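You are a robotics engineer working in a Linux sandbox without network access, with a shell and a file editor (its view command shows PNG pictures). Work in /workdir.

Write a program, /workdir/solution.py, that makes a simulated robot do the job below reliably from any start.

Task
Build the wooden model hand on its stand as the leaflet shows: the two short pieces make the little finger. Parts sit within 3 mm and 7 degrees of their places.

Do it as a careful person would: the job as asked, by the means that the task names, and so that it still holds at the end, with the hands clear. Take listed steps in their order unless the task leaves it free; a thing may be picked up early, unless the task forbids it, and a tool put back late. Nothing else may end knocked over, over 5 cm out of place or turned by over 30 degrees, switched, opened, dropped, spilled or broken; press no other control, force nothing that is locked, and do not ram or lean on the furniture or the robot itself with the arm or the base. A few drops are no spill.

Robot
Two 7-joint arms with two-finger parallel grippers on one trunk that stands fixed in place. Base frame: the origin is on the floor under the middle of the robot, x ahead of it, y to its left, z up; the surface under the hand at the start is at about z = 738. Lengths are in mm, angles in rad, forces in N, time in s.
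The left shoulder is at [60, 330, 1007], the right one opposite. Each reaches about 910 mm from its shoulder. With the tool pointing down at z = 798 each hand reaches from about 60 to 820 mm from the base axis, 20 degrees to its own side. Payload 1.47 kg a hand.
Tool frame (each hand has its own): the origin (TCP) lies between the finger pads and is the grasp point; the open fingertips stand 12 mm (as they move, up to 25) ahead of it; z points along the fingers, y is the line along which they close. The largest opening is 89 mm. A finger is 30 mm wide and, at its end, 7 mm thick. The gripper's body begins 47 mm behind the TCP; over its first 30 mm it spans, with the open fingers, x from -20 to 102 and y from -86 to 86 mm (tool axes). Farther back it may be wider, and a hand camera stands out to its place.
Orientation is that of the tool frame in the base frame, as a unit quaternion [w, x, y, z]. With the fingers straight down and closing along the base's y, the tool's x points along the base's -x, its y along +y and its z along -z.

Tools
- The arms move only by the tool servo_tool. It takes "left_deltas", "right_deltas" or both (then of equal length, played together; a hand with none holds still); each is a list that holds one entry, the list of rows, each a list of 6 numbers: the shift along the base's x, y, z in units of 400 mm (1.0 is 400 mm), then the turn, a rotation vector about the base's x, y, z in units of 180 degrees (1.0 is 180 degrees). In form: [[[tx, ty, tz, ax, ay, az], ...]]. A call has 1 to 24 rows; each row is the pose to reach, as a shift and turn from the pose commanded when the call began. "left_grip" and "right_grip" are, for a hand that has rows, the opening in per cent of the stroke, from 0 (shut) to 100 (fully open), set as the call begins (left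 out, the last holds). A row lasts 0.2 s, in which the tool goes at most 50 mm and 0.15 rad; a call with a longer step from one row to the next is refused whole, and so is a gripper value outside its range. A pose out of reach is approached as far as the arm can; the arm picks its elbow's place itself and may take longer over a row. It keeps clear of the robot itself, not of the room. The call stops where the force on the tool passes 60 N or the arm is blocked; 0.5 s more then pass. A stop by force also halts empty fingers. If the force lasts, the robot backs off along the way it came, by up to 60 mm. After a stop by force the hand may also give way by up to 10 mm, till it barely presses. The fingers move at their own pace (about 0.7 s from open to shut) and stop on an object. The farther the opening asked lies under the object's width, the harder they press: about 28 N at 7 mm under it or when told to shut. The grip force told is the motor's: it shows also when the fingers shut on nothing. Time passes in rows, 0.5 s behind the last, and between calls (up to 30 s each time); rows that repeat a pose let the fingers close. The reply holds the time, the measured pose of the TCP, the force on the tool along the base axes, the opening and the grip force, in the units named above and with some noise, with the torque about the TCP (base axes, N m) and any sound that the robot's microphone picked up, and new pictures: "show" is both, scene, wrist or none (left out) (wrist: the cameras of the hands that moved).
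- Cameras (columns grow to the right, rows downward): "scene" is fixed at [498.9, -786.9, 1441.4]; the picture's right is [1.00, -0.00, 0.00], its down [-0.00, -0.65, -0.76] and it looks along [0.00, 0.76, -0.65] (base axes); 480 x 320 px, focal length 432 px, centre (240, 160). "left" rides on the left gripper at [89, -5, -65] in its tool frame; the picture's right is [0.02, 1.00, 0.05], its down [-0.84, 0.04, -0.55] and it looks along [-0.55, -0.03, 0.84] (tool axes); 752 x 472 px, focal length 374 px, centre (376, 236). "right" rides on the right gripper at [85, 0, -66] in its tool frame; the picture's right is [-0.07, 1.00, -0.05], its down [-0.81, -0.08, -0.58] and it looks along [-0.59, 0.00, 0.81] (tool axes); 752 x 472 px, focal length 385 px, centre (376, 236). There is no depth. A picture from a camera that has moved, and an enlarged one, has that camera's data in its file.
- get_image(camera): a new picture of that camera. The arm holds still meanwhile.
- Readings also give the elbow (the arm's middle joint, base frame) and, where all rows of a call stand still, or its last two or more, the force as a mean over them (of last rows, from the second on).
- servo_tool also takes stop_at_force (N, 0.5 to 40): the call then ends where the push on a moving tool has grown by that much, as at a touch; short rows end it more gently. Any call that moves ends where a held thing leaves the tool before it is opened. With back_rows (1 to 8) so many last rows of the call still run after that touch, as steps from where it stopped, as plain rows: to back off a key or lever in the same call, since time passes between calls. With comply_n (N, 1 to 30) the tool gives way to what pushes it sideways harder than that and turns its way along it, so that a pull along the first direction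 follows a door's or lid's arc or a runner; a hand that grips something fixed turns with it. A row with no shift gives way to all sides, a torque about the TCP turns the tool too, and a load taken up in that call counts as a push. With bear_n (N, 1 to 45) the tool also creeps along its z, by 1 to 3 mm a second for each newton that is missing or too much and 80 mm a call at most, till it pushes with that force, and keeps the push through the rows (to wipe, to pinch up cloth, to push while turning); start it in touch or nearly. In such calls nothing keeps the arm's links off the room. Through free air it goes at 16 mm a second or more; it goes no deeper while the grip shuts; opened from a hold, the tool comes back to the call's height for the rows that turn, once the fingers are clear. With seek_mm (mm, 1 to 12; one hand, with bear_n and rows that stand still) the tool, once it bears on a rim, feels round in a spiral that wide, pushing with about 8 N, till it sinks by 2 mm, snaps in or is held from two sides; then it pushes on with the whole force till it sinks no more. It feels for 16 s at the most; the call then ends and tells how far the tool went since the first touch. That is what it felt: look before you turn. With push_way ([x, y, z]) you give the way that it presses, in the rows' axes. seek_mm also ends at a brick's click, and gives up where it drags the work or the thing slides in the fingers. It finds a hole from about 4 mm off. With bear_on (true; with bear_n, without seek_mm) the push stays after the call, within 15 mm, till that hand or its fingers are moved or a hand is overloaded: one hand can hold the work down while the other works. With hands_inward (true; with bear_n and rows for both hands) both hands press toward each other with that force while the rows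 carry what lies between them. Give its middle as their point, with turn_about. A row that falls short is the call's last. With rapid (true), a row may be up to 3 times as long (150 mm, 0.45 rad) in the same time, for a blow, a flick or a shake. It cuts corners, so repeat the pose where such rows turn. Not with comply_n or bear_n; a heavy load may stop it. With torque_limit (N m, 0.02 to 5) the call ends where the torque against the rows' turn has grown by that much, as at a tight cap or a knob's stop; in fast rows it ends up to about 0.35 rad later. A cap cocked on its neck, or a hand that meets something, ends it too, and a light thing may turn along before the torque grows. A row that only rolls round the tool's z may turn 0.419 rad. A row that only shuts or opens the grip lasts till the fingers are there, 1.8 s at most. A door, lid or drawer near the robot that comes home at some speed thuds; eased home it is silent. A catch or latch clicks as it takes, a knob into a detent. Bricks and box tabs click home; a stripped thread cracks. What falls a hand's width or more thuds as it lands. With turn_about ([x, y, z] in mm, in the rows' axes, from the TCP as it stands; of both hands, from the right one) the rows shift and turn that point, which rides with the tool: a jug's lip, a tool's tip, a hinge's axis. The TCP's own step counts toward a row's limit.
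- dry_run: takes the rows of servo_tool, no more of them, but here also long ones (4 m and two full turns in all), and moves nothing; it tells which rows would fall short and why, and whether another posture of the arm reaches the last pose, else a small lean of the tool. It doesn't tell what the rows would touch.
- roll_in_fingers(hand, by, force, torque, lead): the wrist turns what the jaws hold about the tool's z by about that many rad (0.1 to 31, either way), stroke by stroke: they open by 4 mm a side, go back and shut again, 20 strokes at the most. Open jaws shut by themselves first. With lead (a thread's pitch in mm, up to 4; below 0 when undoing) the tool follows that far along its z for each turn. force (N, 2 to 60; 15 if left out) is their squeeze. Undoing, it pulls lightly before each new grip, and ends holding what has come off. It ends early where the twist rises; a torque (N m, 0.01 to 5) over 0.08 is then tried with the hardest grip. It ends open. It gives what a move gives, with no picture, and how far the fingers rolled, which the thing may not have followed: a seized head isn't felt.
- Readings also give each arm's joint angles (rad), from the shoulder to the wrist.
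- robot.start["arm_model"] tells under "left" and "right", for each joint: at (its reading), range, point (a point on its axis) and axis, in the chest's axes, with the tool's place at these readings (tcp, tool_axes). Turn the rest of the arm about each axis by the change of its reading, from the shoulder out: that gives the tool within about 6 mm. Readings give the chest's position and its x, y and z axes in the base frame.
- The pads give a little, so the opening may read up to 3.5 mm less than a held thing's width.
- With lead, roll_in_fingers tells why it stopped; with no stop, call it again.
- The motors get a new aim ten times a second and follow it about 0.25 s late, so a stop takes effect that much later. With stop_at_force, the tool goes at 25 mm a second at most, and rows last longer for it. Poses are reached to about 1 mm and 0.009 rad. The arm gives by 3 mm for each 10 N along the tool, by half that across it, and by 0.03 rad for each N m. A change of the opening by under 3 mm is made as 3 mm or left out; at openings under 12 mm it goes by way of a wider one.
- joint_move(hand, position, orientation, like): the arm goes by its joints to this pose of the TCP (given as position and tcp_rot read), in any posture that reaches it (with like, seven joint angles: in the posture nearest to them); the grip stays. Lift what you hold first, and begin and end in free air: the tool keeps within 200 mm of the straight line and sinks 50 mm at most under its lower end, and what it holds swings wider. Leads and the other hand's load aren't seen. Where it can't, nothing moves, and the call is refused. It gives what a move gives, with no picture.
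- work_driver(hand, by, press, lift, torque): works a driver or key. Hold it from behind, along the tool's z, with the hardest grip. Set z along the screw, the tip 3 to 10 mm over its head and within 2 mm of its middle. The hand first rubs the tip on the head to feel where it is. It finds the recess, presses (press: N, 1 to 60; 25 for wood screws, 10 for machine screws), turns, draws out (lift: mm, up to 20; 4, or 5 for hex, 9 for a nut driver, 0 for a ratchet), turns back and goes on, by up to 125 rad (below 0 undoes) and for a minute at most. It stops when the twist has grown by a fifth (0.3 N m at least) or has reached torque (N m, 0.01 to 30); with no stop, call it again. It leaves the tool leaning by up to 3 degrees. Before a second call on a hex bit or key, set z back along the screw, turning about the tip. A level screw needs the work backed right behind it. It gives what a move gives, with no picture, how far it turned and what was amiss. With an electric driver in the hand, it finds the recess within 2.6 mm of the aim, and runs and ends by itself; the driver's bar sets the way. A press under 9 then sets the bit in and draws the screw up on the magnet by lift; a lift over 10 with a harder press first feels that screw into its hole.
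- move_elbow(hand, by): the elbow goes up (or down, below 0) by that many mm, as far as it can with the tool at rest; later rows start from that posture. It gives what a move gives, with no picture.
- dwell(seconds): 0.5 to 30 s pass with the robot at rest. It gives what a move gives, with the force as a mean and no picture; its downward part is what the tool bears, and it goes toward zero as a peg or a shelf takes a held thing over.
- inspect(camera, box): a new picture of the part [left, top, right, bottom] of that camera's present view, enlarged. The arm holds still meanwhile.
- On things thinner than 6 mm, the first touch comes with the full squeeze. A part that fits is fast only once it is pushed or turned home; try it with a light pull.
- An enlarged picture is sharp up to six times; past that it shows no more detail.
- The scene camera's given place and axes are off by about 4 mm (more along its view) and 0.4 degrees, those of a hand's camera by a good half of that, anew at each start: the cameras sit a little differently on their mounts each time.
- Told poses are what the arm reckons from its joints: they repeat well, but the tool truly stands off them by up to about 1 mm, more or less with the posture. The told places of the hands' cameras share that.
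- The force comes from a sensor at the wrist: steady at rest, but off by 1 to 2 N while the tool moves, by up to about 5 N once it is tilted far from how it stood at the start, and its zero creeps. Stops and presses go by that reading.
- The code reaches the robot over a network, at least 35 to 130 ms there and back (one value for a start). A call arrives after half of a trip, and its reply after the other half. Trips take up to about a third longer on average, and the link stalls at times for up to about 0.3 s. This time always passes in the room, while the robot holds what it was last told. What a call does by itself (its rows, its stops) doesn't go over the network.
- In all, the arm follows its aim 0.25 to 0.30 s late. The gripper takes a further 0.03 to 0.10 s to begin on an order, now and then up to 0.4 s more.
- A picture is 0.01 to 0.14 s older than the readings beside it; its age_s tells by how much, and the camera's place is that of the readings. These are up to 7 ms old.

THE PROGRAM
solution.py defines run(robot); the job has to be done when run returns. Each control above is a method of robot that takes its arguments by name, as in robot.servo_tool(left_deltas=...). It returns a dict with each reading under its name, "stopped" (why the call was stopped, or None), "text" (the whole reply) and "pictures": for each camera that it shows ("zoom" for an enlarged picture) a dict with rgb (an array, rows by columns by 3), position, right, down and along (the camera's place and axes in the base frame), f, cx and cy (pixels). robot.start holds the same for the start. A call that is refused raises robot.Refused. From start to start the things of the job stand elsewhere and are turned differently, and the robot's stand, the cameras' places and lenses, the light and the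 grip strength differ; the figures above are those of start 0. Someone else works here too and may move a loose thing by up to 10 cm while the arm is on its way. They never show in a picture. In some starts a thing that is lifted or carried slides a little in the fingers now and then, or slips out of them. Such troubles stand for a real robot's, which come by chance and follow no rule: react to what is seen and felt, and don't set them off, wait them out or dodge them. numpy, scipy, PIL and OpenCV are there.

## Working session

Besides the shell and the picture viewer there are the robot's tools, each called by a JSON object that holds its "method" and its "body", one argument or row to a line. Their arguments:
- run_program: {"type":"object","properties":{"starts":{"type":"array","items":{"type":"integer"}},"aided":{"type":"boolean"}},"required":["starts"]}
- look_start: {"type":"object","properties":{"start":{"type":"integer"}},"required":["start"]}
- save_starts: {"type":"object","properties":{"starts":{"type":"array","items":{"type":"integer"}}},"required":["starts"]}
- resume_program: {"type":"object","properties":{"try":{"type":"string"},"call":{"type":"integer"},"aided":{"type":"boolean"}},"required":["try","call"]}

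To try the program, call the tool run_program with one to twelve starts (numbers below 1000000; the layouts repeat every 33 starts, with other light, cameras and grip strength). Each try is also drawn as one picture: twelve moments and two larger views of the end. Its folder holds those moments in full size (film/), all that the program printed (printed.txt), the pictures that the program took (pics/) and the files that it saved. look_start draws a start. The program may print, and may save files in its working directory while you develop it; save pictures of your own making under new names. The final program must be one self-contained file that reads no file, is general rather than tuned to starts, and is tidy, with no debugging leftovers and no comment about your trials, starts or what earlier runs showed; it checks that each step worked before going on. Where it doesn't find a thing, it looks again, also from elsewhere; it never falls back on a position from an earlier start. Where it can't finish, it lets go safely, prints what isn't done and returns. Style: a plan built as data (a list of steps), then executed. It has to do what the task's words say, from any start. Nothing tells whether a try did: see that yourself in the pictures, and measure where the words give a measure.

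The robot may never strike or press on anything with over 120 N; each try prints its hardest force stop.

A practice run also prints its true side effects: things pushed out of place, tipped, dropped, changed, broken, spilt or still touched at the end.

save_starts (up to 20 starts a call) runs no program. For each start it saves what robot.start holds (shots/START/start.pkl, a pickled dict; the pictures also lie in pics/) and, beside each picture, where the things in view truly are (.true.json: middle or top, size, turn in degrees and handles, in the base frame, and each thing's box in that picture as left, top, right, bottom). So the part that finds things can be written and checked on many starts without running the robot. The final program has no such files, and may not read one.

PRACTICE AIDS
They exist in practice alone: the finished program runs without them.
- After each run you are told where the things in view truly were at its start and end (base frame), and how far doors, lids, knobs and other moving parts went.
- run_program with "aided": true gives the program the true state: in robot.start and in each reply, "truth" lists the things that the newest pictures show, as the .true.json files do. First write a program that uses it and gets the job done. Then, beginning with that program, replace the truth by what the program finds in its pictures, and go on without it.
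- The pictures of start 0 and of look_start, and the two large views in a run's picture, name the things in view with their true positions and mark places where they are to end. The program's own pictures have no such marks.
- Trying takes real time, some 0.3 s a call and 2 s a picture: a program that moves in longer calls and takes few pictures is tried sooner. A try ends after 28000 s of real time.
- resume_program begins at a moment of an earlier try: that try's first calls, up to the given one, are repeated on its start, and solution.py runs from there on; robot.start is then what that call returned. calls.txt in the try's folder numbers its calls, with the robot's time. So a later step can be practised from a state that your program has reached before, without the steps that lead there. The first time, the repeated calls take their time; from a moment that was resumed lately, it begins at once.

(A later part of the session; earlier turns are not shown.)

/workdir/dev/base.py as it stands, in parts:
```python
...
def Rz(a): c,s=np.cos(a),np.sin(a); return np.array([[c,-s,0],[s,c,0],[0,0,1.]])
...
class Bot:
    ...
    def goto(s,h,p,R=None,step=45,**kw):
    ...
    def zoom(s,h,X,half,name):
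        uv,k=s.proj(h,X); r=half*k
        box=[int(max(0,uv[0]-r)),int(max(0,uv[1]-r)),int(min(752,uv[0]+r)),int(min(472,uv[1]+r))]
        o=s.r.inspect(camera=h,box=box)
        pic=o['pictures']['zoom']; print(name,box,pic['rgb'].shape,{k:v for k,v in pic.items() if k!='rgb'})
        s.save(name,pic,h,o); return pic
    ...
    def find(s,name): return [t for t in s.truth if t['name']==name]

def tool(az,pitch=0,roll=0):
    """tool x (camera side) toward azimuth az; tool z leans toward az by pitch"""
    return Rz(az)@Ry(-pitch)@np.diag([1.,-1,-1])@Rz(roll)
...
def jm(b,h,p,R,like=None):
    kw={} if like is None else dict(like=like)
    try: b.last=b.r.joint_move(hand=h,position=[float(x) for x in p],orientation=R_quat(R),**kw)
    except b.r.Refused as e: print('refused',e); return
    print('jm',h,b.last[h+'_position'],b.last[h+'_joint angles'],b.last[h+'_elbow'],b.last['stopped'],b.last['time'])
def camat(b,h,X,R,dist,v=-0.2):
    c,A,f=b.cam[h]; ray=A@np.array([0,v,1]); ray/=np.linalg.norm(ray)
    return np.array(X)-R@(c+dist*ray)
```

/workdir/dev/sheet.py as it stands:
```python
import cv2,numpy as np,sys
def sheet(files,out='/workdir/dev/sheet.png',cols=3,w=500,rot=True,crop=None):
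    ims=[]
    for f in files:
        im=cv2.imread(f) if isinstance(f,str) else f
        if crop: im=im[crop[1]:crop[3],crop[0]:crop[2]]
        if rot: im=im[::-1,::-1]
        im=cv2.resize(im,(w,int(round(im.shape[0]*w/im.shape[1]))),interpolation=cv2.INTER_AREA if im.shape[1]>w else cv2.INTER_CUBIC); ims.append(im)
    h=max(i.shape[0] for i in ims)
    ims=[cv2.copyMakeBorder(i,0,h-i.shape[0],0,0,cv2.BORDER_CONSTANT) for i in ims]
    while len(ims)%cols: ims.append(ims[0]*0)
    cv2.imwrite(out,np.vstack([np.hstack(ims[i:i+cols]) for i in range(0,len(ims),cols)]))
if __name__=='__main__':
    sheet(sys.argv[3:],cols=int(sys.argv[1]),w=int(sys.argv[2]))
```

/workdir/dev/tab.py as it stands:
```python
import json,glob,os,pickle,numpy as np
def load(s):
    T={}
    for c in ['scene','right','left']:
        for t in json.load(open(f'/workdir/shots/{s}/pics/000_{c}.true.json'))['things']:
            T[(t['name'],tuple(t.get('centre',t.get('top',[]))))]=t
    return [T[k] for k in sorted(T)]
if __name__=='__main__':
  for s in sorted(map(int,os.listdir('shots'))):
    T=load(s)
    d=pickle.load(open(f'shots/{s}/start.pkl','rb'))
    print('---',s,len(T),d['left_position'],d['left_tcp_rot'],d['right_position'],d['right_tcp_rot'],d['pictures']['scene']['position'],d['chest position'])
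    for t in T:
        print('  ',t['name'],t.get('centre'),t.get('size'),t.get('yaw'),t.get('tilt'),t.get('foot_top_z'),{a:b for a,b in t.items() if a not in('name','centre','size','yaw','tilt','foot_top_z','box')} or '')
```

```bash
cd /workdir; d=$(ls -d runs/* | tail -1); echo $d; grep -v "'position': array" $d/printed.txt | cut -c1-900 | head -90; ls $d/pics | grep png | tr '\n' ' '
```

```text
runs/005_start0
jm right [400.2, -100.1, 999.8] [0.571, -0.222, 0.021, 2.18, 0.007, 1.178, 0.389] [49.1, -335.9, 1304.2] None 4.0
jm left [372.5, 132.7, 1115.6] [-0.04, -0.721, 0.021, 2.601, 1.223, 1.293, 1.347] [-94.1, 323.0, 1262.0] None 9.1
{'stopped': None, 'text': 'right hand would fall short: row 2, 3, 4 (row 2: the arm is stretched; short by 101.0 mm and 0.0 rad; another posture of the arm reaches the last pose)', 'right hand would fall short': 'row 2, 3, 4 (row 2: the arm is stretched; short by 101.0 mm and 0.0 rad; another posture of the arm reaches the last pose)', 'truth': [{'name': 'wrist stand', 'centre': [641.0, -176.0, 770.0], 'size': [117.0, 117.0, 66.0], 'yaw': 92.0, 'tilt': 0, 'foot_top_z': [737.0, 803.0]}, {'name': 'wooden palm', 'centre': [710.0, -268.0, 788.0], 'size': [109.0, 35.0, 101.0], 'yaw': 46.0, 'tilt': 0, 'foot_top_z': [738.0, 838.0]}, {'name': 'long finger joint', 'centre': [393.0, -69.0, 762.0], 'size': [20.0, 20.0, 50.0], 'yaw': -94.0, 'tilt': 0, 'foot_top_z': [738.0, 787.0]}, {'name': 'long fingertip', 'centre': [478.0, -163.0, 764.0], 'size': [18.0, 18.0, 52.0], 'yaw': -6.0, 'tilt': 0, 'foot_
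{'stopped': None, 'text': 'every row is in reach', 'every row is in reach': '', 'truth': [{'name': 'wrist stand', 'centre': [641.0, -176.0, 770.0], 'size': [117.0, 117.0, 66.0], 'yaw': 92.0, 'tilt': 0, 'foot_top_z': [737.0, 803.0]}, {'name': 'wooden palm', 'centre': [710.0, -268.0, 788.0], 'size': [109.0, 35.0, 101.0], 'yaw': 46.0, 'tilt': 0, 'foot_top_z': [738.0, 838.0]}, {'name': 'long finger joint', 'centre': [393.0, -69.0, 762.0], 'size': [20.0, 20.0, 50.0], 'yaw': -94.0, 'tilt': 0, 'foot_top_z': [738.0, 787.0]}, {'name': 'long fingertip', 'centre': [478.0, -163.0, 764.0], 'size': [18.0, 18.0, 52.0], 'yaw': -6.0, 'tilt': 0, 'foot_top_z': [738.0, 790.0]}, {'name': 'long finger joint', 'centre': [473.0, 99.0, 762.0], 'size': [20.0, 20.0, 50.0], 'yaw': 154.0, 'tilt': 0, 'foot_top_z': [738.0, 787.0]}, {'name': 'long fingertip', 'centre': [585.0, 161.0, 764.0], 'size': [18.0, 18.0, 52.0],
goto right [ 400. -100. 1000.] err [ 0.2 -0.2  0.5] [0. 0. 0.] F [0.3, 0.0, 0.1] op 19.5 0.1 None t 10.8
goto right [ 400. -100. 1000.] err [-0.3  0.6  0. ] [0. 0. 0.] F [0.2, 0.3, 0.2] op 19.5 0.0 None t 11.7
goto right [ 400. -100. 1000.] err [ 0.  -0.4  0.1] [ 0.005  0.003 -0.   ] F [-0.1, 0.0, 0.1] op 19.5 0.1 None t 14.7
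goto right [ 400. -100. 1000.] err [ 0.  -0.3  0. ] [ 0.003  0.    -0.   ] F [0.0, 0.1, -0.1] op 45.0 0.1 None t 15.8
goto right [ 400. -100. 1000.] err [ 0.  -0.3 -0.1] [0. 0. 0.] F [-0.2, -0.1, -0.1] op 45.0 0.1 None t 16.6
goto right [ 400. -100. 1000.] err [ 0.1  0.7 -0.1] [0. 0. 0.] F [0.2, 0.0, 0.0] op 88.3 0.1 None t 17.9
goto right [ 400. -100. 1000.] err [ 0.1 -0.3 -0.1] [0. 0. 0.] F [-0.1, 0.2, -0.1] op 88.3 0.1 None t 18.7
goto right [ 400. -100. 1000.] err [-0.6  0.  -0.2] [ 0.    -0.004 -0.002] F [-0.1, 0.1, 0.2] op 88.3 0.1 None t 21.7
goto right [ 400. -100. 1000.] err [ 0.5  0.4 -0.2] [0.001 0.002 0.004] F [0.0, 0.1, -0.2] op 88.3 0.0 None t 24.7
goto right [ 400. -100. 1000.] err [-0.3  0.1  0.9] [-0.004 -0.    -0.006] F [0.1, 0.2, 0.0] op 88.3 0.1 None t 27.9
goto left [ 353.4  251.2 1039.9] err [-0.8  0.4  0.1] [-0.004 -0.002  0.002] F [-0.9, 0.6, -0.5] op 88.7 0.1 None t 29.3
goto right [393. -69. 900.] err [-0.3  0.3 -0.2] [0.004 0.002 0.002] F [-0.2, -0.1, 0.2] op 44.0 0.1 None t 30.5
goto right [393. -69. 789.] err [-0.1 -0.5 -0.4] [0. 0. 0.] F [0.1, 0.1, 0.0] op 44.0 0.1 None t 35.5
goto right [393. -69. 789.] err [ 0.2 -0.3  0.1] [ 0.    -0.002 -0.   ] F [-0.3, -0.2, -0.2] op 18.3 27.7 None t 36.7
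goto right [393. -69. 789.] err [0.1 0.7 0. ] [0. 0. 0.] F [-0.3, -0.3, 0.4] op 18.3 27.5 None t 37.5
time: 37.5
left_position: [353.0, 251.4, 1039.7]
left_tcp_rot: [0.422, 0.531, 0.649, -0.344]
left_ft_force: [-0.9, 0.6, -0.6]
left_moment: [-0.12, -0.08, 0.09]
left_opening: 88.7
left_grip_force: 0.1
left_joint angles: [-0.176, -0.609, -0.295, 2.681, 0.953, 1.47, 1.052]
left_elbow: [-67.1, 323.0, 1276.1]
right_position: [393.1, -68.3, 789.0]
right_tcp_rot: [-0.002, 0.995, 0.101, 0.0]
right_ft_force: [-0.3, -0.3, 0.4]
right_moment: [-0.01, -0.05, 0.0]
right_opening: 18.3
right_grip_force: 27.5
right_joint angles: [0.579, 0.173, 0.084, 2.417, -0.021, 0.552, 0.478]
right_elbow: [143.0, -271.1, 1286.9]
right joints allow a turn about the tool's z of: [2.618, -3.665]
chest position: [-0.0, -0.0, 1007.1]
chest axes: [[1.0, 0.0, 0.0], [0.0, 1.0, 0.0], [0.0, 0.0, 1.0]]
goto right [393. -69. 814.] err [-0.2  0.   0.5] [0. 0. 0.] F [-0.4, 0.1, 0.1] op 18.3 27.4 None t 39.3
goto right [393. -69. 900.] err [ 0.  -0.7 -0.2] [-0.     0.002 -0.002] F [-0.3, 0.1, 0.2] op 18.3 28.1 None t 40.3
goto right [ 400. -100. 1000.] err [ 0.6  0.5 -0.4] [ 0.002  0.    -0.   ] F [0.0, 0.0, -0.2] op 18.3 28.0 None t 41.5
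goto left [ 385.    53.8 1036.1] err [ 0.3 -0.6 -0.3] [ 0.002  0.001 -0.003] F [-1.0, 0.8, -0.6] op 88.7 0.0 None t 43.1
goto right [ 400. -100. 1000.] err [0.1 0.1 0. ] [ 0.    -0.004  0.002] F [-0.4, -0.9, -0.3] op 18.3 28.5 None t 44.8
goto right [ 400. -100. 1000.] err [-0.3  0.2  0.5] [-0.004  0.004 -0.004] F [-0.4, -0.3, -0.2] op 18.3 27.9 None t 46.5
goto left [ 353.4  251.2 1039.9] err [0.2 0.6 0.1] [-0.002  0.003 -0.001] F [-0.8, 0.8, -0.8] op 88.7 0.0 None t 48.1
goto right [393. -69. 900.] err [ 0.1  0.6 -0.6] [-0.002 -0.     0.   ] F [0.0, 0.2, -0.3] op 18.3 28.0 None t 49.3
goto right [393. -69. 809.] err [-0.5 -0.3  0.8] [ 0.002 -0.002 -0.002] F [0.0, 0.0, 0.3] op 18.3 28.3 None t 50.5
goto right [393. -69. 786.] err [ 0.7 -0.3  2.8] [-0.002  0.002  0.002] F [-0.2, -0.3, 0.4] op 18.3 28.2 stopped in row 8 (right hand): the force on the tool changed by as much as was asked; the commanded pose now lies on the row's line, as far along as the tool got t 52.9
time: 52.9
left_position: [353.0, 251.4, 1039.7]
left_tcp_rot: [0.42, 0.531, 0.649, -0.347]
left_ft_force: [-0.7, 0.5, -0.7]
left_moment: [-0.12, -0.06, 0.07]
left_opening: 88.7
left_grip_force: 0.0
left_joint angles: [-0.182, -0.602, -0.291, 2.676, 0.953, 1.478, 1.052]
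left_elbow: [-65.1, 321.9, 1276.9]
right_position: [393.7, -69.3, 788.8]
right_tcp_rot: [0.001, 0.995, 0.098, -0.003]
right_ft_force: [-0.2, -0.3, 0.4]
right_moment: [0.01, -0.01, 0.0]
right_opening: 18.3
right_grip_force: 28.2
right_joint angles: [0.576, 0.175, 0.086, 2.412, -0.026, 0.559, 0.487]
right_elbow: [143.9, -270.0, 1285.9]
right joints allow a turn about the tool's z of: [2.618, -3.665]
chest position: [-0.0, -0.0, 1007.1]
chest axes: [[1.0, 0.0, 0.0], [0.0, 1.0, 0.0], [0.0, 0.0, 1.0]]
stopped in row 8 (right hand): the force on the tool changed by as much as was asked; the commanded pose now lies on the row's line, as far along as the tool got
goto right [393.7 -69.3 788.8] err [-1.   0.2  0.1] [0. 0. 0.] F [-0.1, 0.1, 0.1] op 44.0 0.1 None t 53.9
goto right [393. -69. 900.] err [ 0.2  0.  -0.2] [ 0.002 -0.002 -0.   ] F [-0.4, 0.3, 0.3] op 44.0 0.2 None t 55.2
goto left [ 353.4  251.2 1039.9] err [-0.4  0.3 -0.2] [ 0.     0.003 -0.003] F [-0.9, 0.5, -0.5] op 88.7 0.2 None t 56.0
goto right [ 478. -163.  900.] err [ 0.4 -0.5  0.8] [ 0.    -0.004 -0.002] F [-0.4, 0.0, 0.0] op 44.3 0.2 None t 57.2
goto right [ 478. -163.  796.] err [-0.3  0.3 -1. ] [-0.002 -0.    -0.002] F [0.0, -0.2, -0.1] op 44.0 0.1 None t 62.0
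goto right [ 478. -163.  796.] err [0.3 0.3 0.3] [0. 0. 0.] F [0.2, -0.3, 0.0] op 15.5 28.1 None t 63.3
goto right [ 478. -163.  796.] err [-0.8  0.3  0.2] [0. 0. 0.] F [-0.3, -0.1, -0.3] op 15.5 27.9 None t 64.1
time: 64.1
left_position: [353.8, 251.6, 1040.2]
left_tcp_rot: [0.42, 0.531, 0.649, -0.347]
left_ft_force: [-0.8, 0.4, -0.3]
left_moment: [-0.07, -0.05, 0.08]
left_opening: 88.7
left_grip_force: 0.1
left_joint angles: [-0.18, -0.6, -0.291, 2.674, 0.955, 1.477, 1.052]
left_elbow: [-65.2, 322.9, 1277.0]
right_position: [477.2, -162.7, 796.2]
right_tcp_rot: [0.001, 0.995, 0.098, 0.002]
right_ft_force: [-0.3, -0.1, -0.3]
right_moment: [0.0, -0.05, 0.0]
000_left.png 000_right.png 000_scene.png 006_zoom.png 009_zoom.png 012_zoom.png 015_zoom.png 018_zoom.png 022_zoom.png 036_zoom.png 037_zoom.png 039_zoom.png 060_zoom.png 061_zoom.png 063_zoom.png 084_zoom.png 085_zoom.png 087_zoom.png 108_zoom.png 109_zoom.png 111_zoom.png 132_zoom.png 133_zoom.png 135_zoom.png 
```

```bash
cd /workdir/runs/005_start0/pics; python3 -c "
import sys; sys.path.insert(0,'/workdir/dev')
from sheet import *
sheet(['%03d_zoom.png'%i for i in (6,9,12,15,18,22)],cols=3,w=560,rot=False,crop=(96,0,656,472))
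sheet(['%03d_zoom.png'%(i+k) for k in (0,3,1) for i in (36,60,84,108,132)],'/workdir/dev/sheet2.png',cols=5,w=320,rot=False,crop=(176,0,576,472))
"
```

```text
(no output)
```

View /workdir/dev/sheet.png

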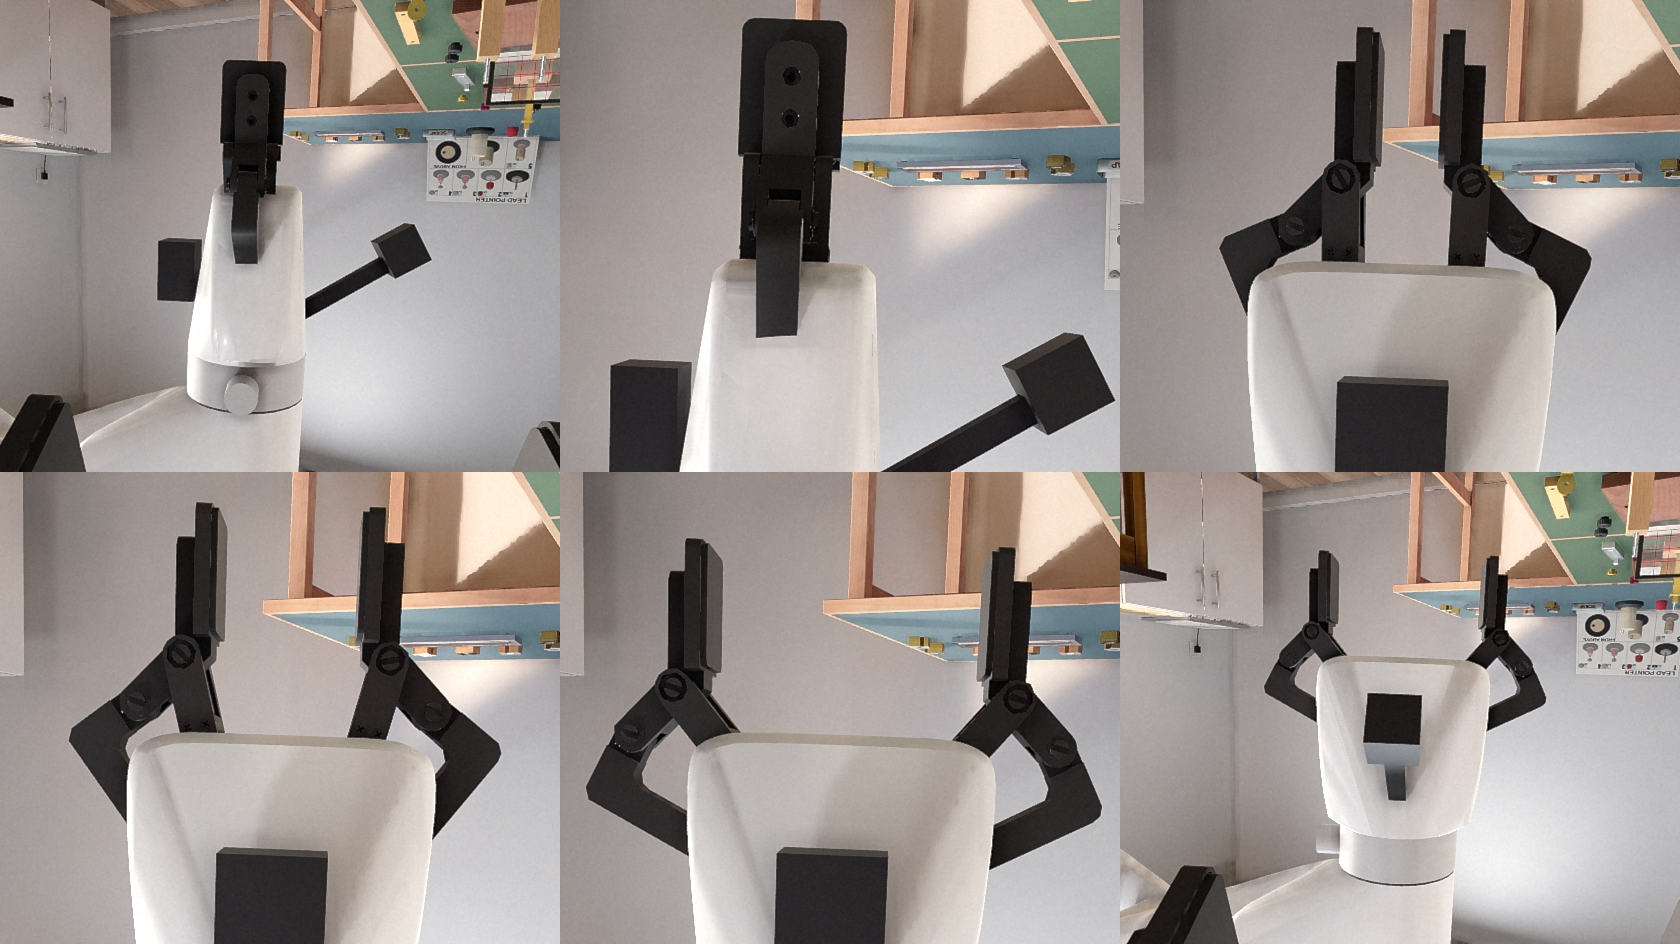

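View /workdir/dev/sheet2.png

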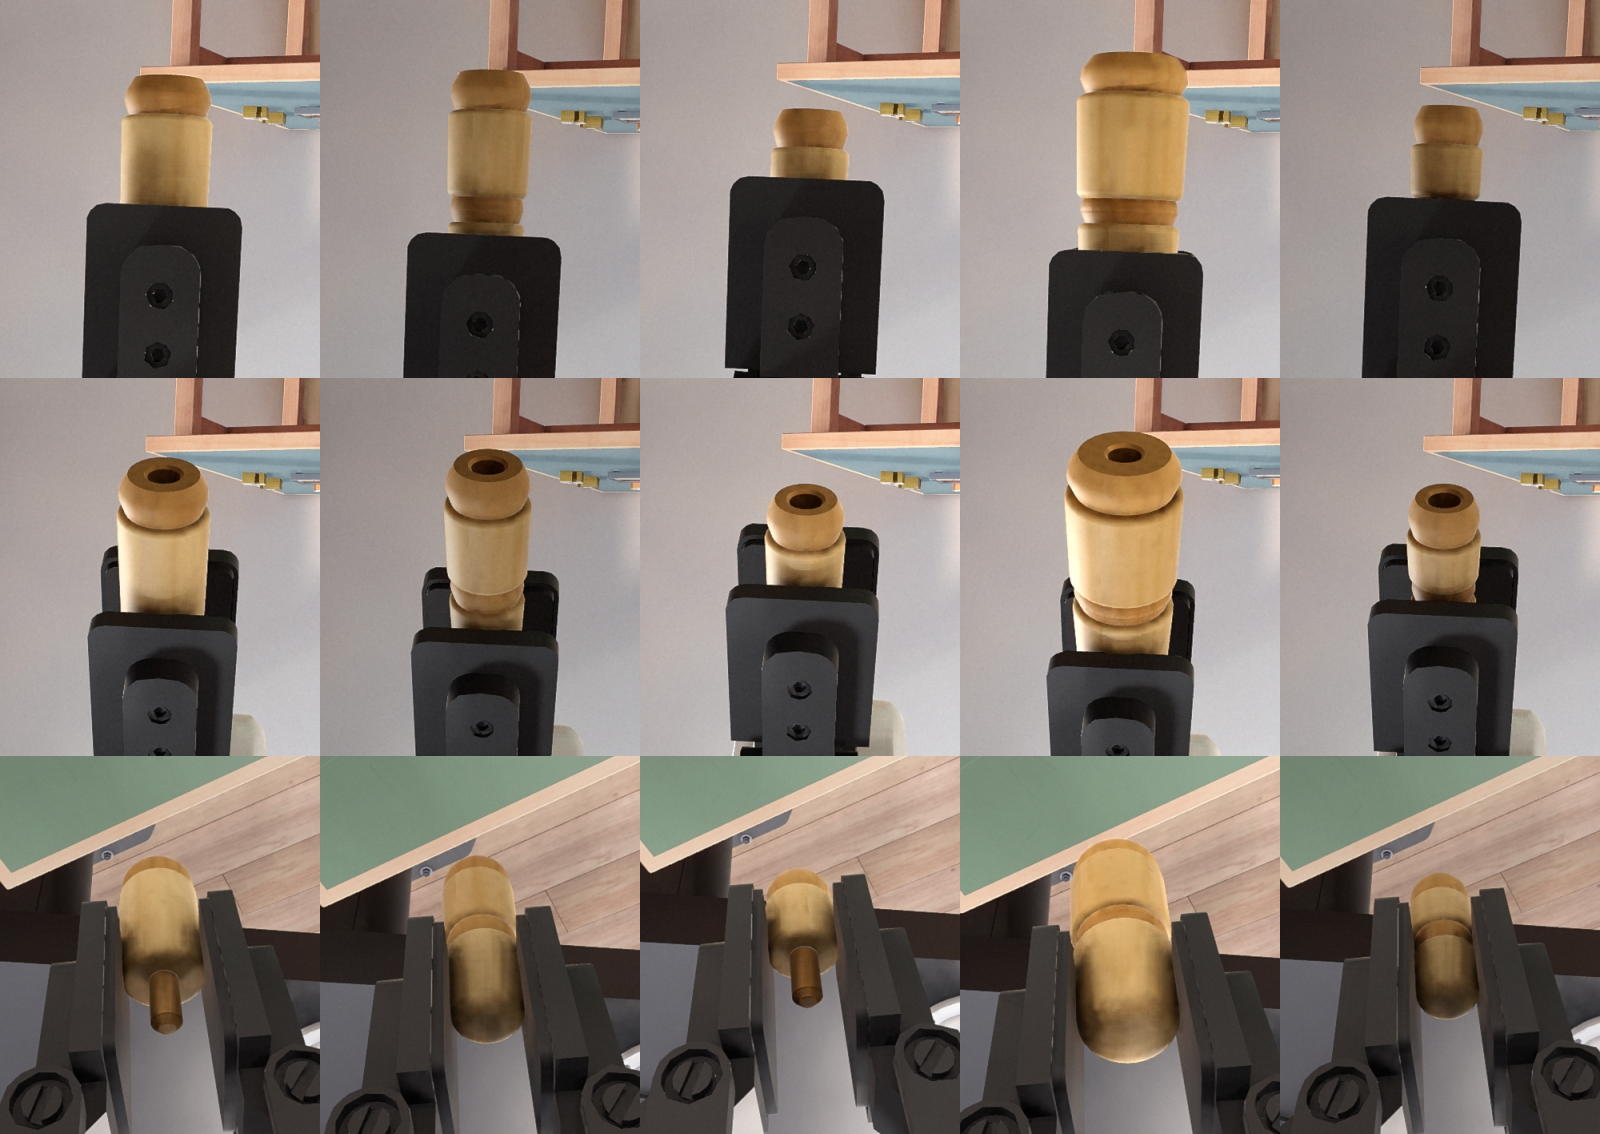

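```bash
cd /workdir; cat > dev/ortho.py <<'E'
import sys; sys.path.insert(0,'/workdir/dev')
import numpy as np,cv2,pickle
from tab import load
from sheet import sheet
def proj(p,X):
    d=X-p['position']; z=d@p['along']
    return np.stack([p['cx']+p['f']*(d@p['right'])/z,p['cy']+p['f']*(d@p['down'])/z],-1)
ims=[]
k=3.0
for s in range(int(sys.argv[1]),int(sys.argv[2])):
    d=pickle.load(open(f'/workdir/shots/{s}/start.pkl','rb')); T=load(s)
    z=[t for t in T if t['name']=='wrist stand'][0]['foot_top_z'][0]
    xs=1050-k*np.arange(300); ys=700-k*np.arange(420)
    X=np.stack([*np.meshgrid(xs,ys,indexing='ij'),np.full((300,420),z)],-1)
    p=d['pictures']['scene']; uv=proj(p,X).astype(np.float32)
    im=cv2.remap(p['rgb'][...,::-1].copy(),uv[...,0],uv[...,1],cv2.INTER_LINEAR)
    px=lambda c:(int((700-c[1])/k),int((1050-c[0])/k))
    for t in T:
        if 'size' not in t: continue
        c=np.array(t['centre'][:2]); a=np.radians(t['yaw']); R=np.array([[np.cos(a),-np.sin(a)],[np.sin(a),np.cos(a)]])
        cv2.polylines(im,[np.array([px(c+R@(np.array(t['size'][:2])/2*q)) for q in([1,1],[1,-1],[-1,-1],[-1,1])])],True,(255,0,255) if 'palm' not in t['name'] else (0,0,255))
        if 'stand' in t['name']: cv2.line(im,px(c-70*R[:,0]),px(c+70*R[:,0]),(0,255,255),2)
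    for y in(330,-330):
        for r in (700,860): cv2.circle(im,px((60,y)),int(r/k),(255,255,0) if r==700 else (255,0,0))
    cv2.putText(im,str(s),(5,20),0,0.7,(0,255,255),2); ims.append(im)
sheet(ims,cols=4,w=420,rot=False,out=sys.argv[3])
E
python3 dev/ortho.py 0 16 dev/sheet.png; python3 dev/ortho.py 16 33 dev/sheet2.png
```

```text
(no output)
```

View /workdir/dev/sheet.png

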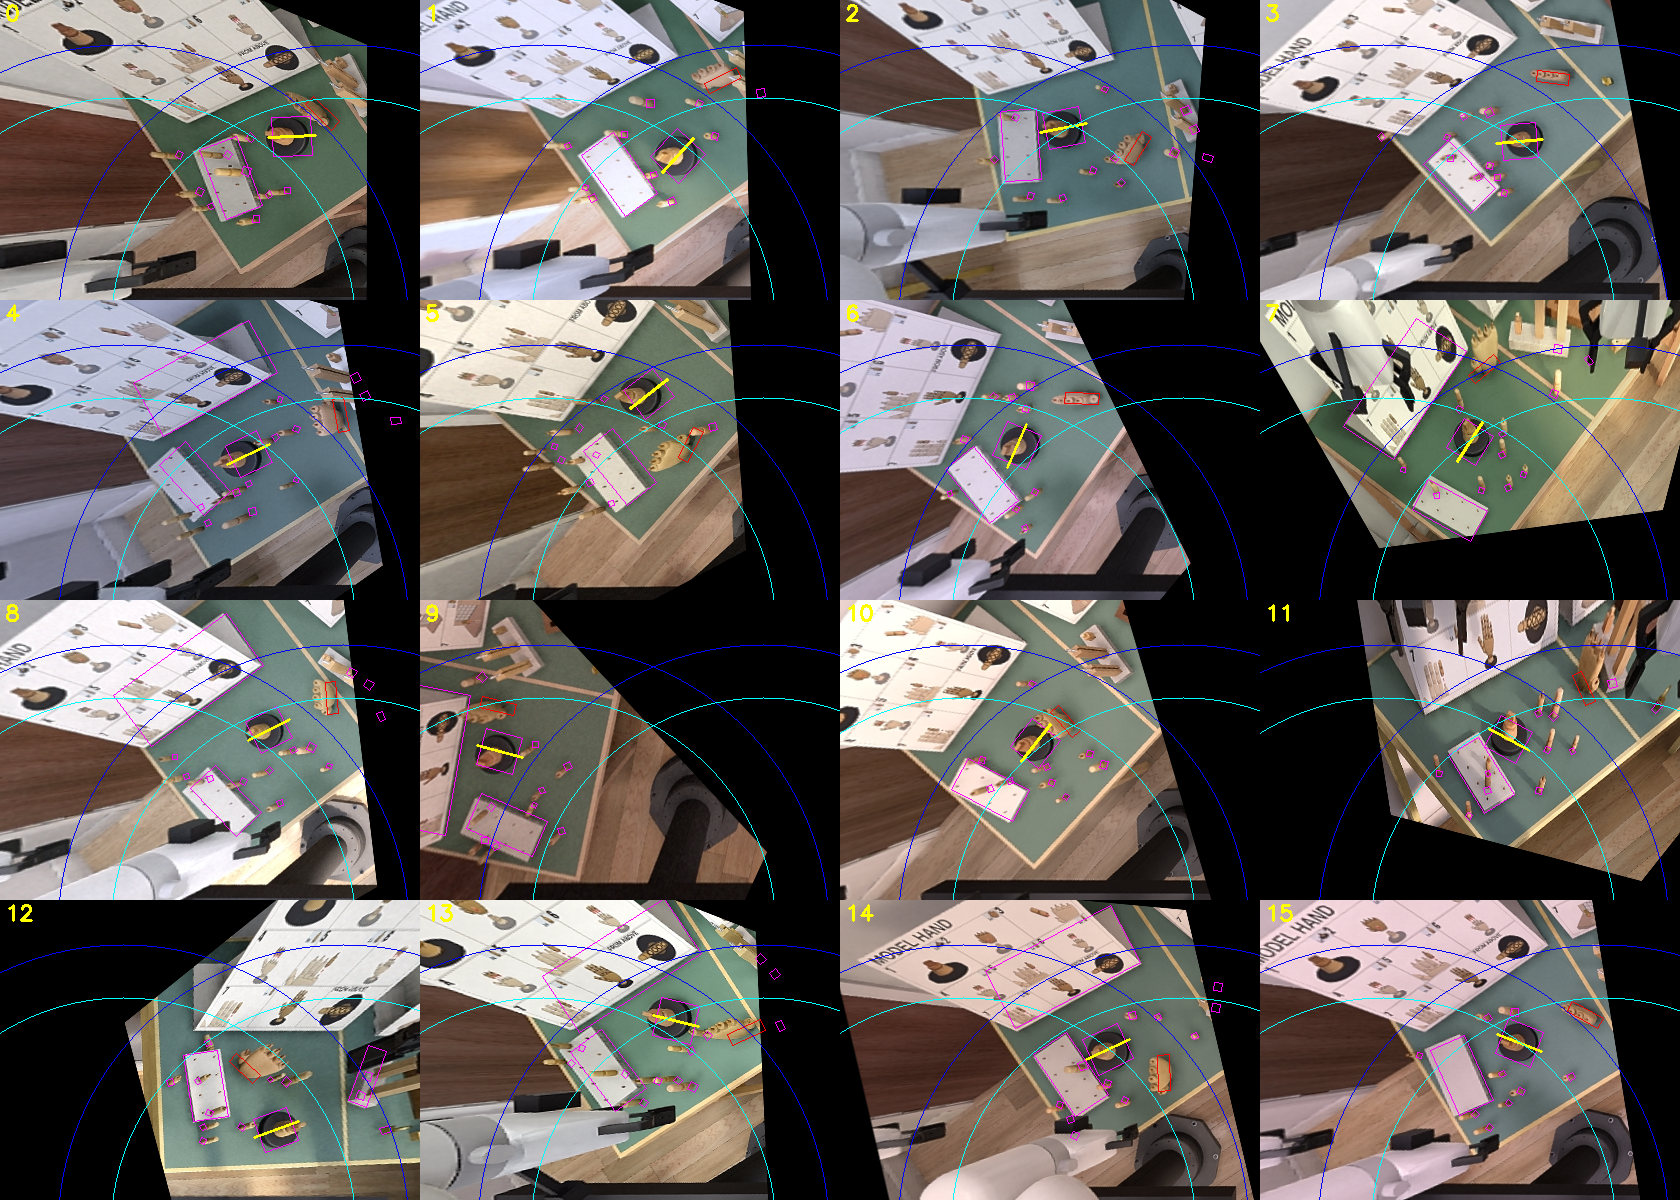

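View /workdir/dev/sheet2.png

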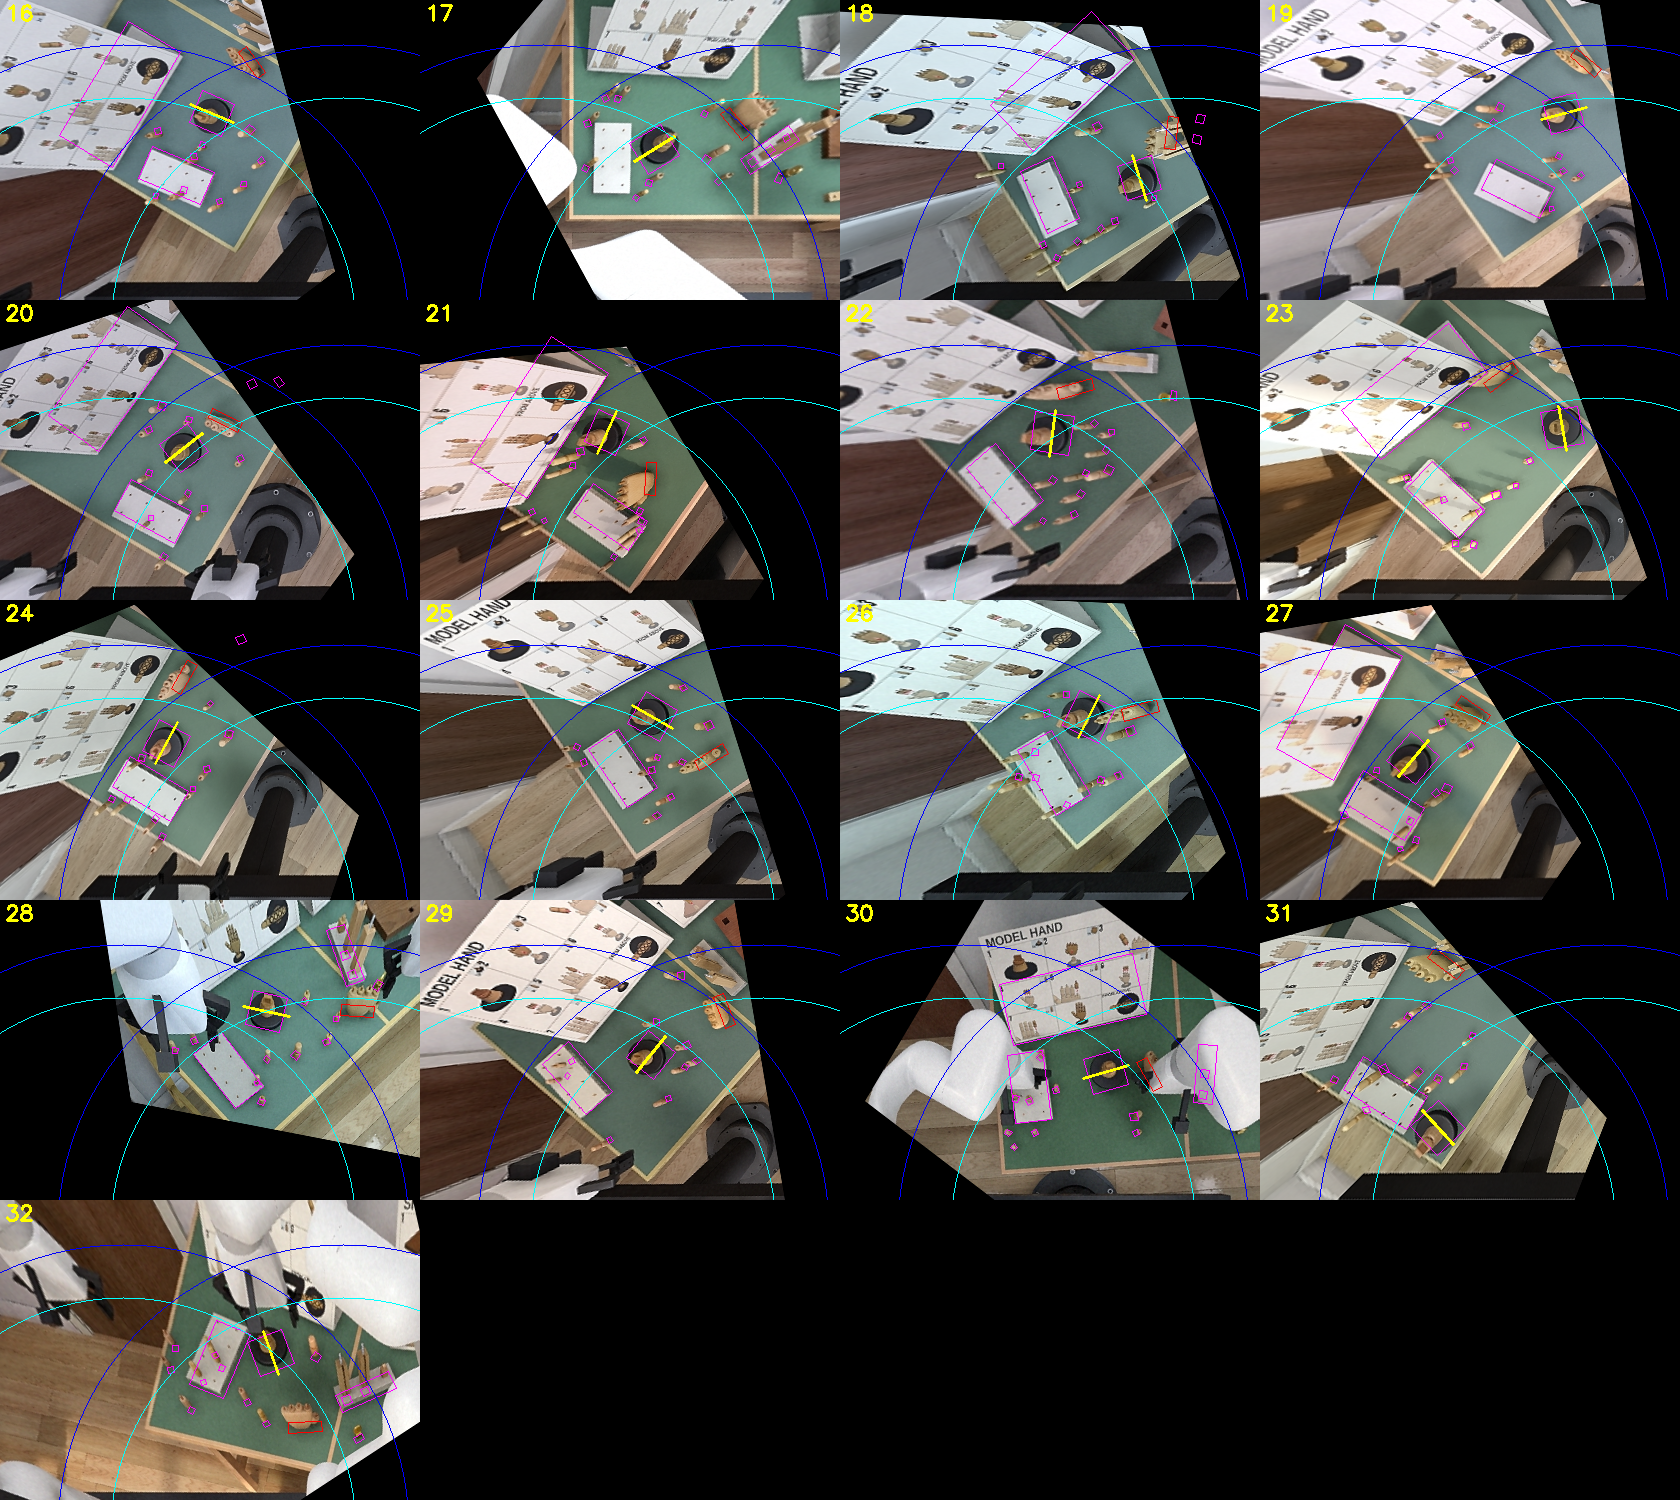

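```bash
cd /workdir
sed -i "s/pic=o\['pictures'\]\['zoom'\]; print(name,box.*$/pic=o['pictures']['zoom']/" dev/base.py
cat > dev/e3.py <<'E'
def run(robot):
    b=Bot(robot)
    H=np.array([400,-100,1000.])
    jm(b,'right',H,tool(0.2),[0.6,0,0,1.7,0,1.5,0])
    jm(b,'left',[330,350,1050],tool(-0.2),[0,0,0,1.7,0,1.5,0])
    def step(d,n=1):
        o=robot.servo_tool(right_deltas=[[[d[0]/400,d[1]/400,d[2]/400,0,0,0]]*n]); b.last=o
        print('step',d,o['right_position'],o['right_tcp_rot'])
    for i in range(3): step([0,0,0])
    for i in range(3):
        o=robot.get_image(camera='right'); p=o['pictures']['right']; print(p['position'],p['along'],p['right'],[k for k in o])
    for i in range(2): o=robot.dwell(seconds=0.5); print(o['right_position'],o['right_tcp_rot'])
    for i in range(4): step([0.5,0,0])
    for i in range(4): step([0,0,-5])
    for i in range(4): step([0,0,5],4)
    for i in range(2): step([0,0,-40]); step([0,0,40])
    def shot(name,X,R,dist,half):
        b.goto('right',camat(b,'right',X,R,dist),R); b.zoom('right',X,half,name)
    st=b.find('wrist stand')[0]['centre']; pa=b.find('wooden palm')[0]['centre']
    P={nm.replace(' ','_'):b.find(nm)[0]['centre'] for nm in ['long finger joint','long fingertip','short finger joint','thick thumb','short fingertip']}
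    for i,(az,pitch,roll) in enumerate([(0.3,0.6,0),(0.3,0.6,1.3),(0.3,0.7,2.6),(-0.5,0.7,2.0),(0.3,1.1,0),(0.3,0.6,-1.3),(0.3,0.7,-2.6)]):
        R=tool(az,pitch,roll)
        shot('stand%d'%i,st,R,290,62); shot('palm%d'%i,pa,R,290,66)
        if i in(0,2,5,6):
            for nm,c in P.items():
                R=tool(np.arctan2(c[1]+330,c[0]-60),0.6,roll); shot(nm+str(i),c,R,250,32)
        b.goto('right',[500,-200,960],R)
    b.goto('right',[500,-200,960],tool(0.3))
    a=np.radians(46); c=np.array(pa)+Rz(a)@[13,0,0]; c[2]=738+68
    R=tool(a,0.15)
    b.goto('right',c+[0,0,80],R,grip=70); b.goto('right',c,stop_at_force=8); b.goto('right',c,grip=0); b.zoom('right',c+[0,0,-15],70,'palm_own')
    b.goto('right',c+[0,0,130],step=15); b.goto('right',H+[0,0,30],tool(0.2,0.15))
    RL=tool(-np.pi/2+0.2,np.radians(66),np.pi); X=H+[0,0,12]
    jm(b,'left',camat(b,'left',X,RL,400),RL)
    b.zoom('left',X,60,'palm_side')
    b.goto('right',H+[0,0,30],tool(0.2-np.pi/2,0.15)); b.zoom('left',X,60,'palm_edge')
    b.goto('right',H+[0,0,30],tool(0.2,0.15))
    R2=Rot.from_rotvec(1.2*np.array([np.cos(0.2),np.sin(0.2),0])).as_matrix()@tool(0.2,0.15)
    b.goto('right',H+[0,0,30],R2); b.zoom('left',X+[0,40,0],60,'palm_under')
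    b.goto('right',H+[0,0,30],tool(0.2,0.15))
    b.goto('right',c+[0,0,130],R); b.zoom('right',c+[0,0,115],70,'palm_own2');b.goto('right',c+[0,0,-3],stop_at_force=5);b.goto('right',c,grip=70); b.goto('right',c+[0,0,130],R)
E
cat dev/base.py dev/e3.py > solution.py
```

```text
(no output)
```

{"method": "run_program", "body": {
  "starts": [0],
  "aided": true
}}

```text
start 0: the program ran to its end; ended at 133 s after 121 calls; force stops 0; side effects: none; picture: runs/006_start0/film.png
truly, at the start (base frame, mm): wrist stand middle [641.0, -176.0, 770.0], turned 92.0 degrees; wooden palm middle [710.0, -268.0, 788.0], turned 46.0 degrees; long finger joint middle [393.0, -69.0, 762.0], turned -94.0 degrees; long fingertip middle [478.0, -163.0, 764.0], turned -6.0 degrees; long finger joint middle [473.0, 99.0, 762.0], turned 154.0 degrees; long fingertip middle [585.0, 161.0, 764.0], turned 152.0 degrees; long finger joint middle [637.0, -52.0, 762.0], turned 53.0 degrees; long fingertip middle [585.0, 16.0, 776.0], turned -32.0 degrees; short finger joint middle [466.0, -107.0, 756.0], turned 127.0 degrees; short fingertip middle [431.0, 66.0, 757.0], turned -150.0 degrees; thick thumb middle [536.0, -39.0, 780.0], turned 70.0 degrees; peg board middle [516.0, 6.0, 748.0], turned -69.0 degrees
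truly, at the end (base frame, mm): wrist stand middle [641.0, -176.0, 770.0], turned 92.0 degrees; wooden palm middle [710.0, -268.0, 788.0], turned 46.0 degrees; long finger joint middle [393.0, -69.0, 762.0], turned -94.0 degrees; long fingertip middle [478.0, -163.0, 764.0], turned -6.0 degrees; long finger joint middle [473.0, 99.0, 762.0], turned 154.0 degrees; long fingertip middle [585.0, 161.0, 764.0], turned 152.0 degrees; long finger joint middle [637.0, -52.0, 762.0], turned 53.0 degrees; long fingertip middle [585.0, 16.0, 776.0], turned -32.0 degrees; short finger joint middle [466.0, -107.0, 756.0], turned 127.0 degrees; short fingertip middle [431.0, 66.0, 757.0], turned -150.0 degrees; thick thumb middle [536.0, -39.0, 780.0], turned 70.0 degrees; grooved post middle [736.0, -408.0, 820.0], turned -64.0 degrees; grooved post middle [792.0, -380.0, 820.0], turned -64.0 degrees; post holder middle [792.0, -380.0, 748.0], turned -64.0 degrees; sight stem middle [848.0, -353.0, 769.0], turned -64.0 degrees; leaflet middle [862.0, -29.0, 874.0], turned -66.0 degrees
1  -0.009] F [0.1, 0.1, -0.3] op 88.7 0.0 None t 95.0
goto right [ 376.2 -197.2  886.2] err [ 0.1 -0.9  0.2] [0.003 0.006 0.012] F [-0.7, -0.4, -0.2] op 88.7 0.0 None t 96.3
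goto right [ 369.2 -153.4  878.2] err [0.1 1.2 0. ] [-0.003 -0.001 -0.008] F [-0.1, -0.1, 0.2] op 88.7 0.1 None t 97.4
goto right [441.4 -89.8 902.2] err [-0.  -0.9 -0.5] [-0.001 -0.001  0.003] F [-0.3, -0.3, -0.1] op 88.7 0.2 None t 99.4
goto right [353.3  -8.1 879.2] err [ 0.7 -0.1  0.4] [ 0.001 -0.002 -0.001] F [-0.1, -0.3, 0.0] op 88.7 0.0 None t 101.5
goto right [ 500 -200  960] err [-1.1  1.1 -1.4] [ 0.001 -0.002  0.   ] F [0.0, -0.3, -0.4] op 88.7 0.0 None t 104.1
goto right [ 500 -200  960] err [ 0.3 -1.   1. ] [-0.003 -0.005 -0.003] F [-0.4, -0.1, -0.1] op 88.7 0.0 None t 110.1
goto right [ 719.  -258.6  886. ] err [-93.5  24.4  31.3] [-0.034  0.05  -0.215] F [-0.5, 0.0, 0.0] op 62.0 0.1 None t 111.7
goto right [ 719.  -258.6  806. ] err [-92.   23.7 110.7] [ 0.002 -0.001  0.   ] F [-0.2, 0.2, -0.2] op 62.0 0.0 None t 112.6
goto right [ 719.  -258.6  806. ] err [-90.9  22.8 109.1] [-0.001 -0.002 -0.002] F [-0.2, 0.0, 0.0] op 0.0 21.7 None t 113.9
goto right [ 719.  -258.6  936. ] err [-90.3  23.  -21. ] [ 0.001 -0.004 -0.   ] F [-0.4, 0.2, 0.0] op 0.0 22.0 None t 114.8
goto right [ 400. -100. 1030.] err [-0.4 -0.7  0.2] [ 0.003  0.003 -0.001] F [-0.1, -0.2, -0.2] op 0.0 21.6 None t 117.2
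jm left [361.2, 201.7, 1080.5] [-0.429, -0.684, 0.068, 2.639, 1.155, 1.58, 1.143] [-70.0, 267.0, 1266.8] None 119.6
goto right [ 400. -100. 1030.] err [ 0.  -1.2  0.4] [ 1.000e-03 -2.000e-03  1.154e+00] F [-0.5, -0.3, -0.4] op 0.0 21.7 None t 121.1
goto right [ 400. -100. 1030.] err [ 0.   0.4 -0.7] [ 0.001 -0.001  0.005] F [0.1, 0.3, -0.5] op 0.0 21.8 None t 122.3
goto right [ 400. -100. 1030.] err [-0.3 -0.2  0.9] [-0.003 -0.    -0.003] F [-0.9, -1.0, 0.0] op 0.0 21.7 None t 124.7
goto right [ 400. -100. 1030.] err [ 0.5  0.6 -0.4] [ 0.005  0.002 -0.003] F [0.0, 0.1, -0.3] op 0.0 21.6 None t 127.3
goto right [ 719.  -258.6  936. ] err [-96.9  46.9  29. ] [-0.001 -0.008 -0.184] F [-0.5, -0.2, -0.4] op 0.0 21.1 None t 129.5
goto right [ 719.  -258.6  803. ] err [-92.   43.5 152.6] [ 0.001 -0.002 -0.002] F [-0.2, 0.3, -0.1] op 0.0 21.6 None t 130.7
goto right [ 719.  -258.6  806. ] err [-86.7  39.8 141.5] [ 0.007 -0.008  0.001] F [-0.3, 0.5, 0.1] op 62.0 0.0 None t 132.0
goto right [ 719.  -258.6  936. ] err [-85.5  38.4  11.4] [ 0.008 -0.017 -0.188] F [-0.3, 0.0, 0.1] op 62.0 0.1 None t 132.8
```

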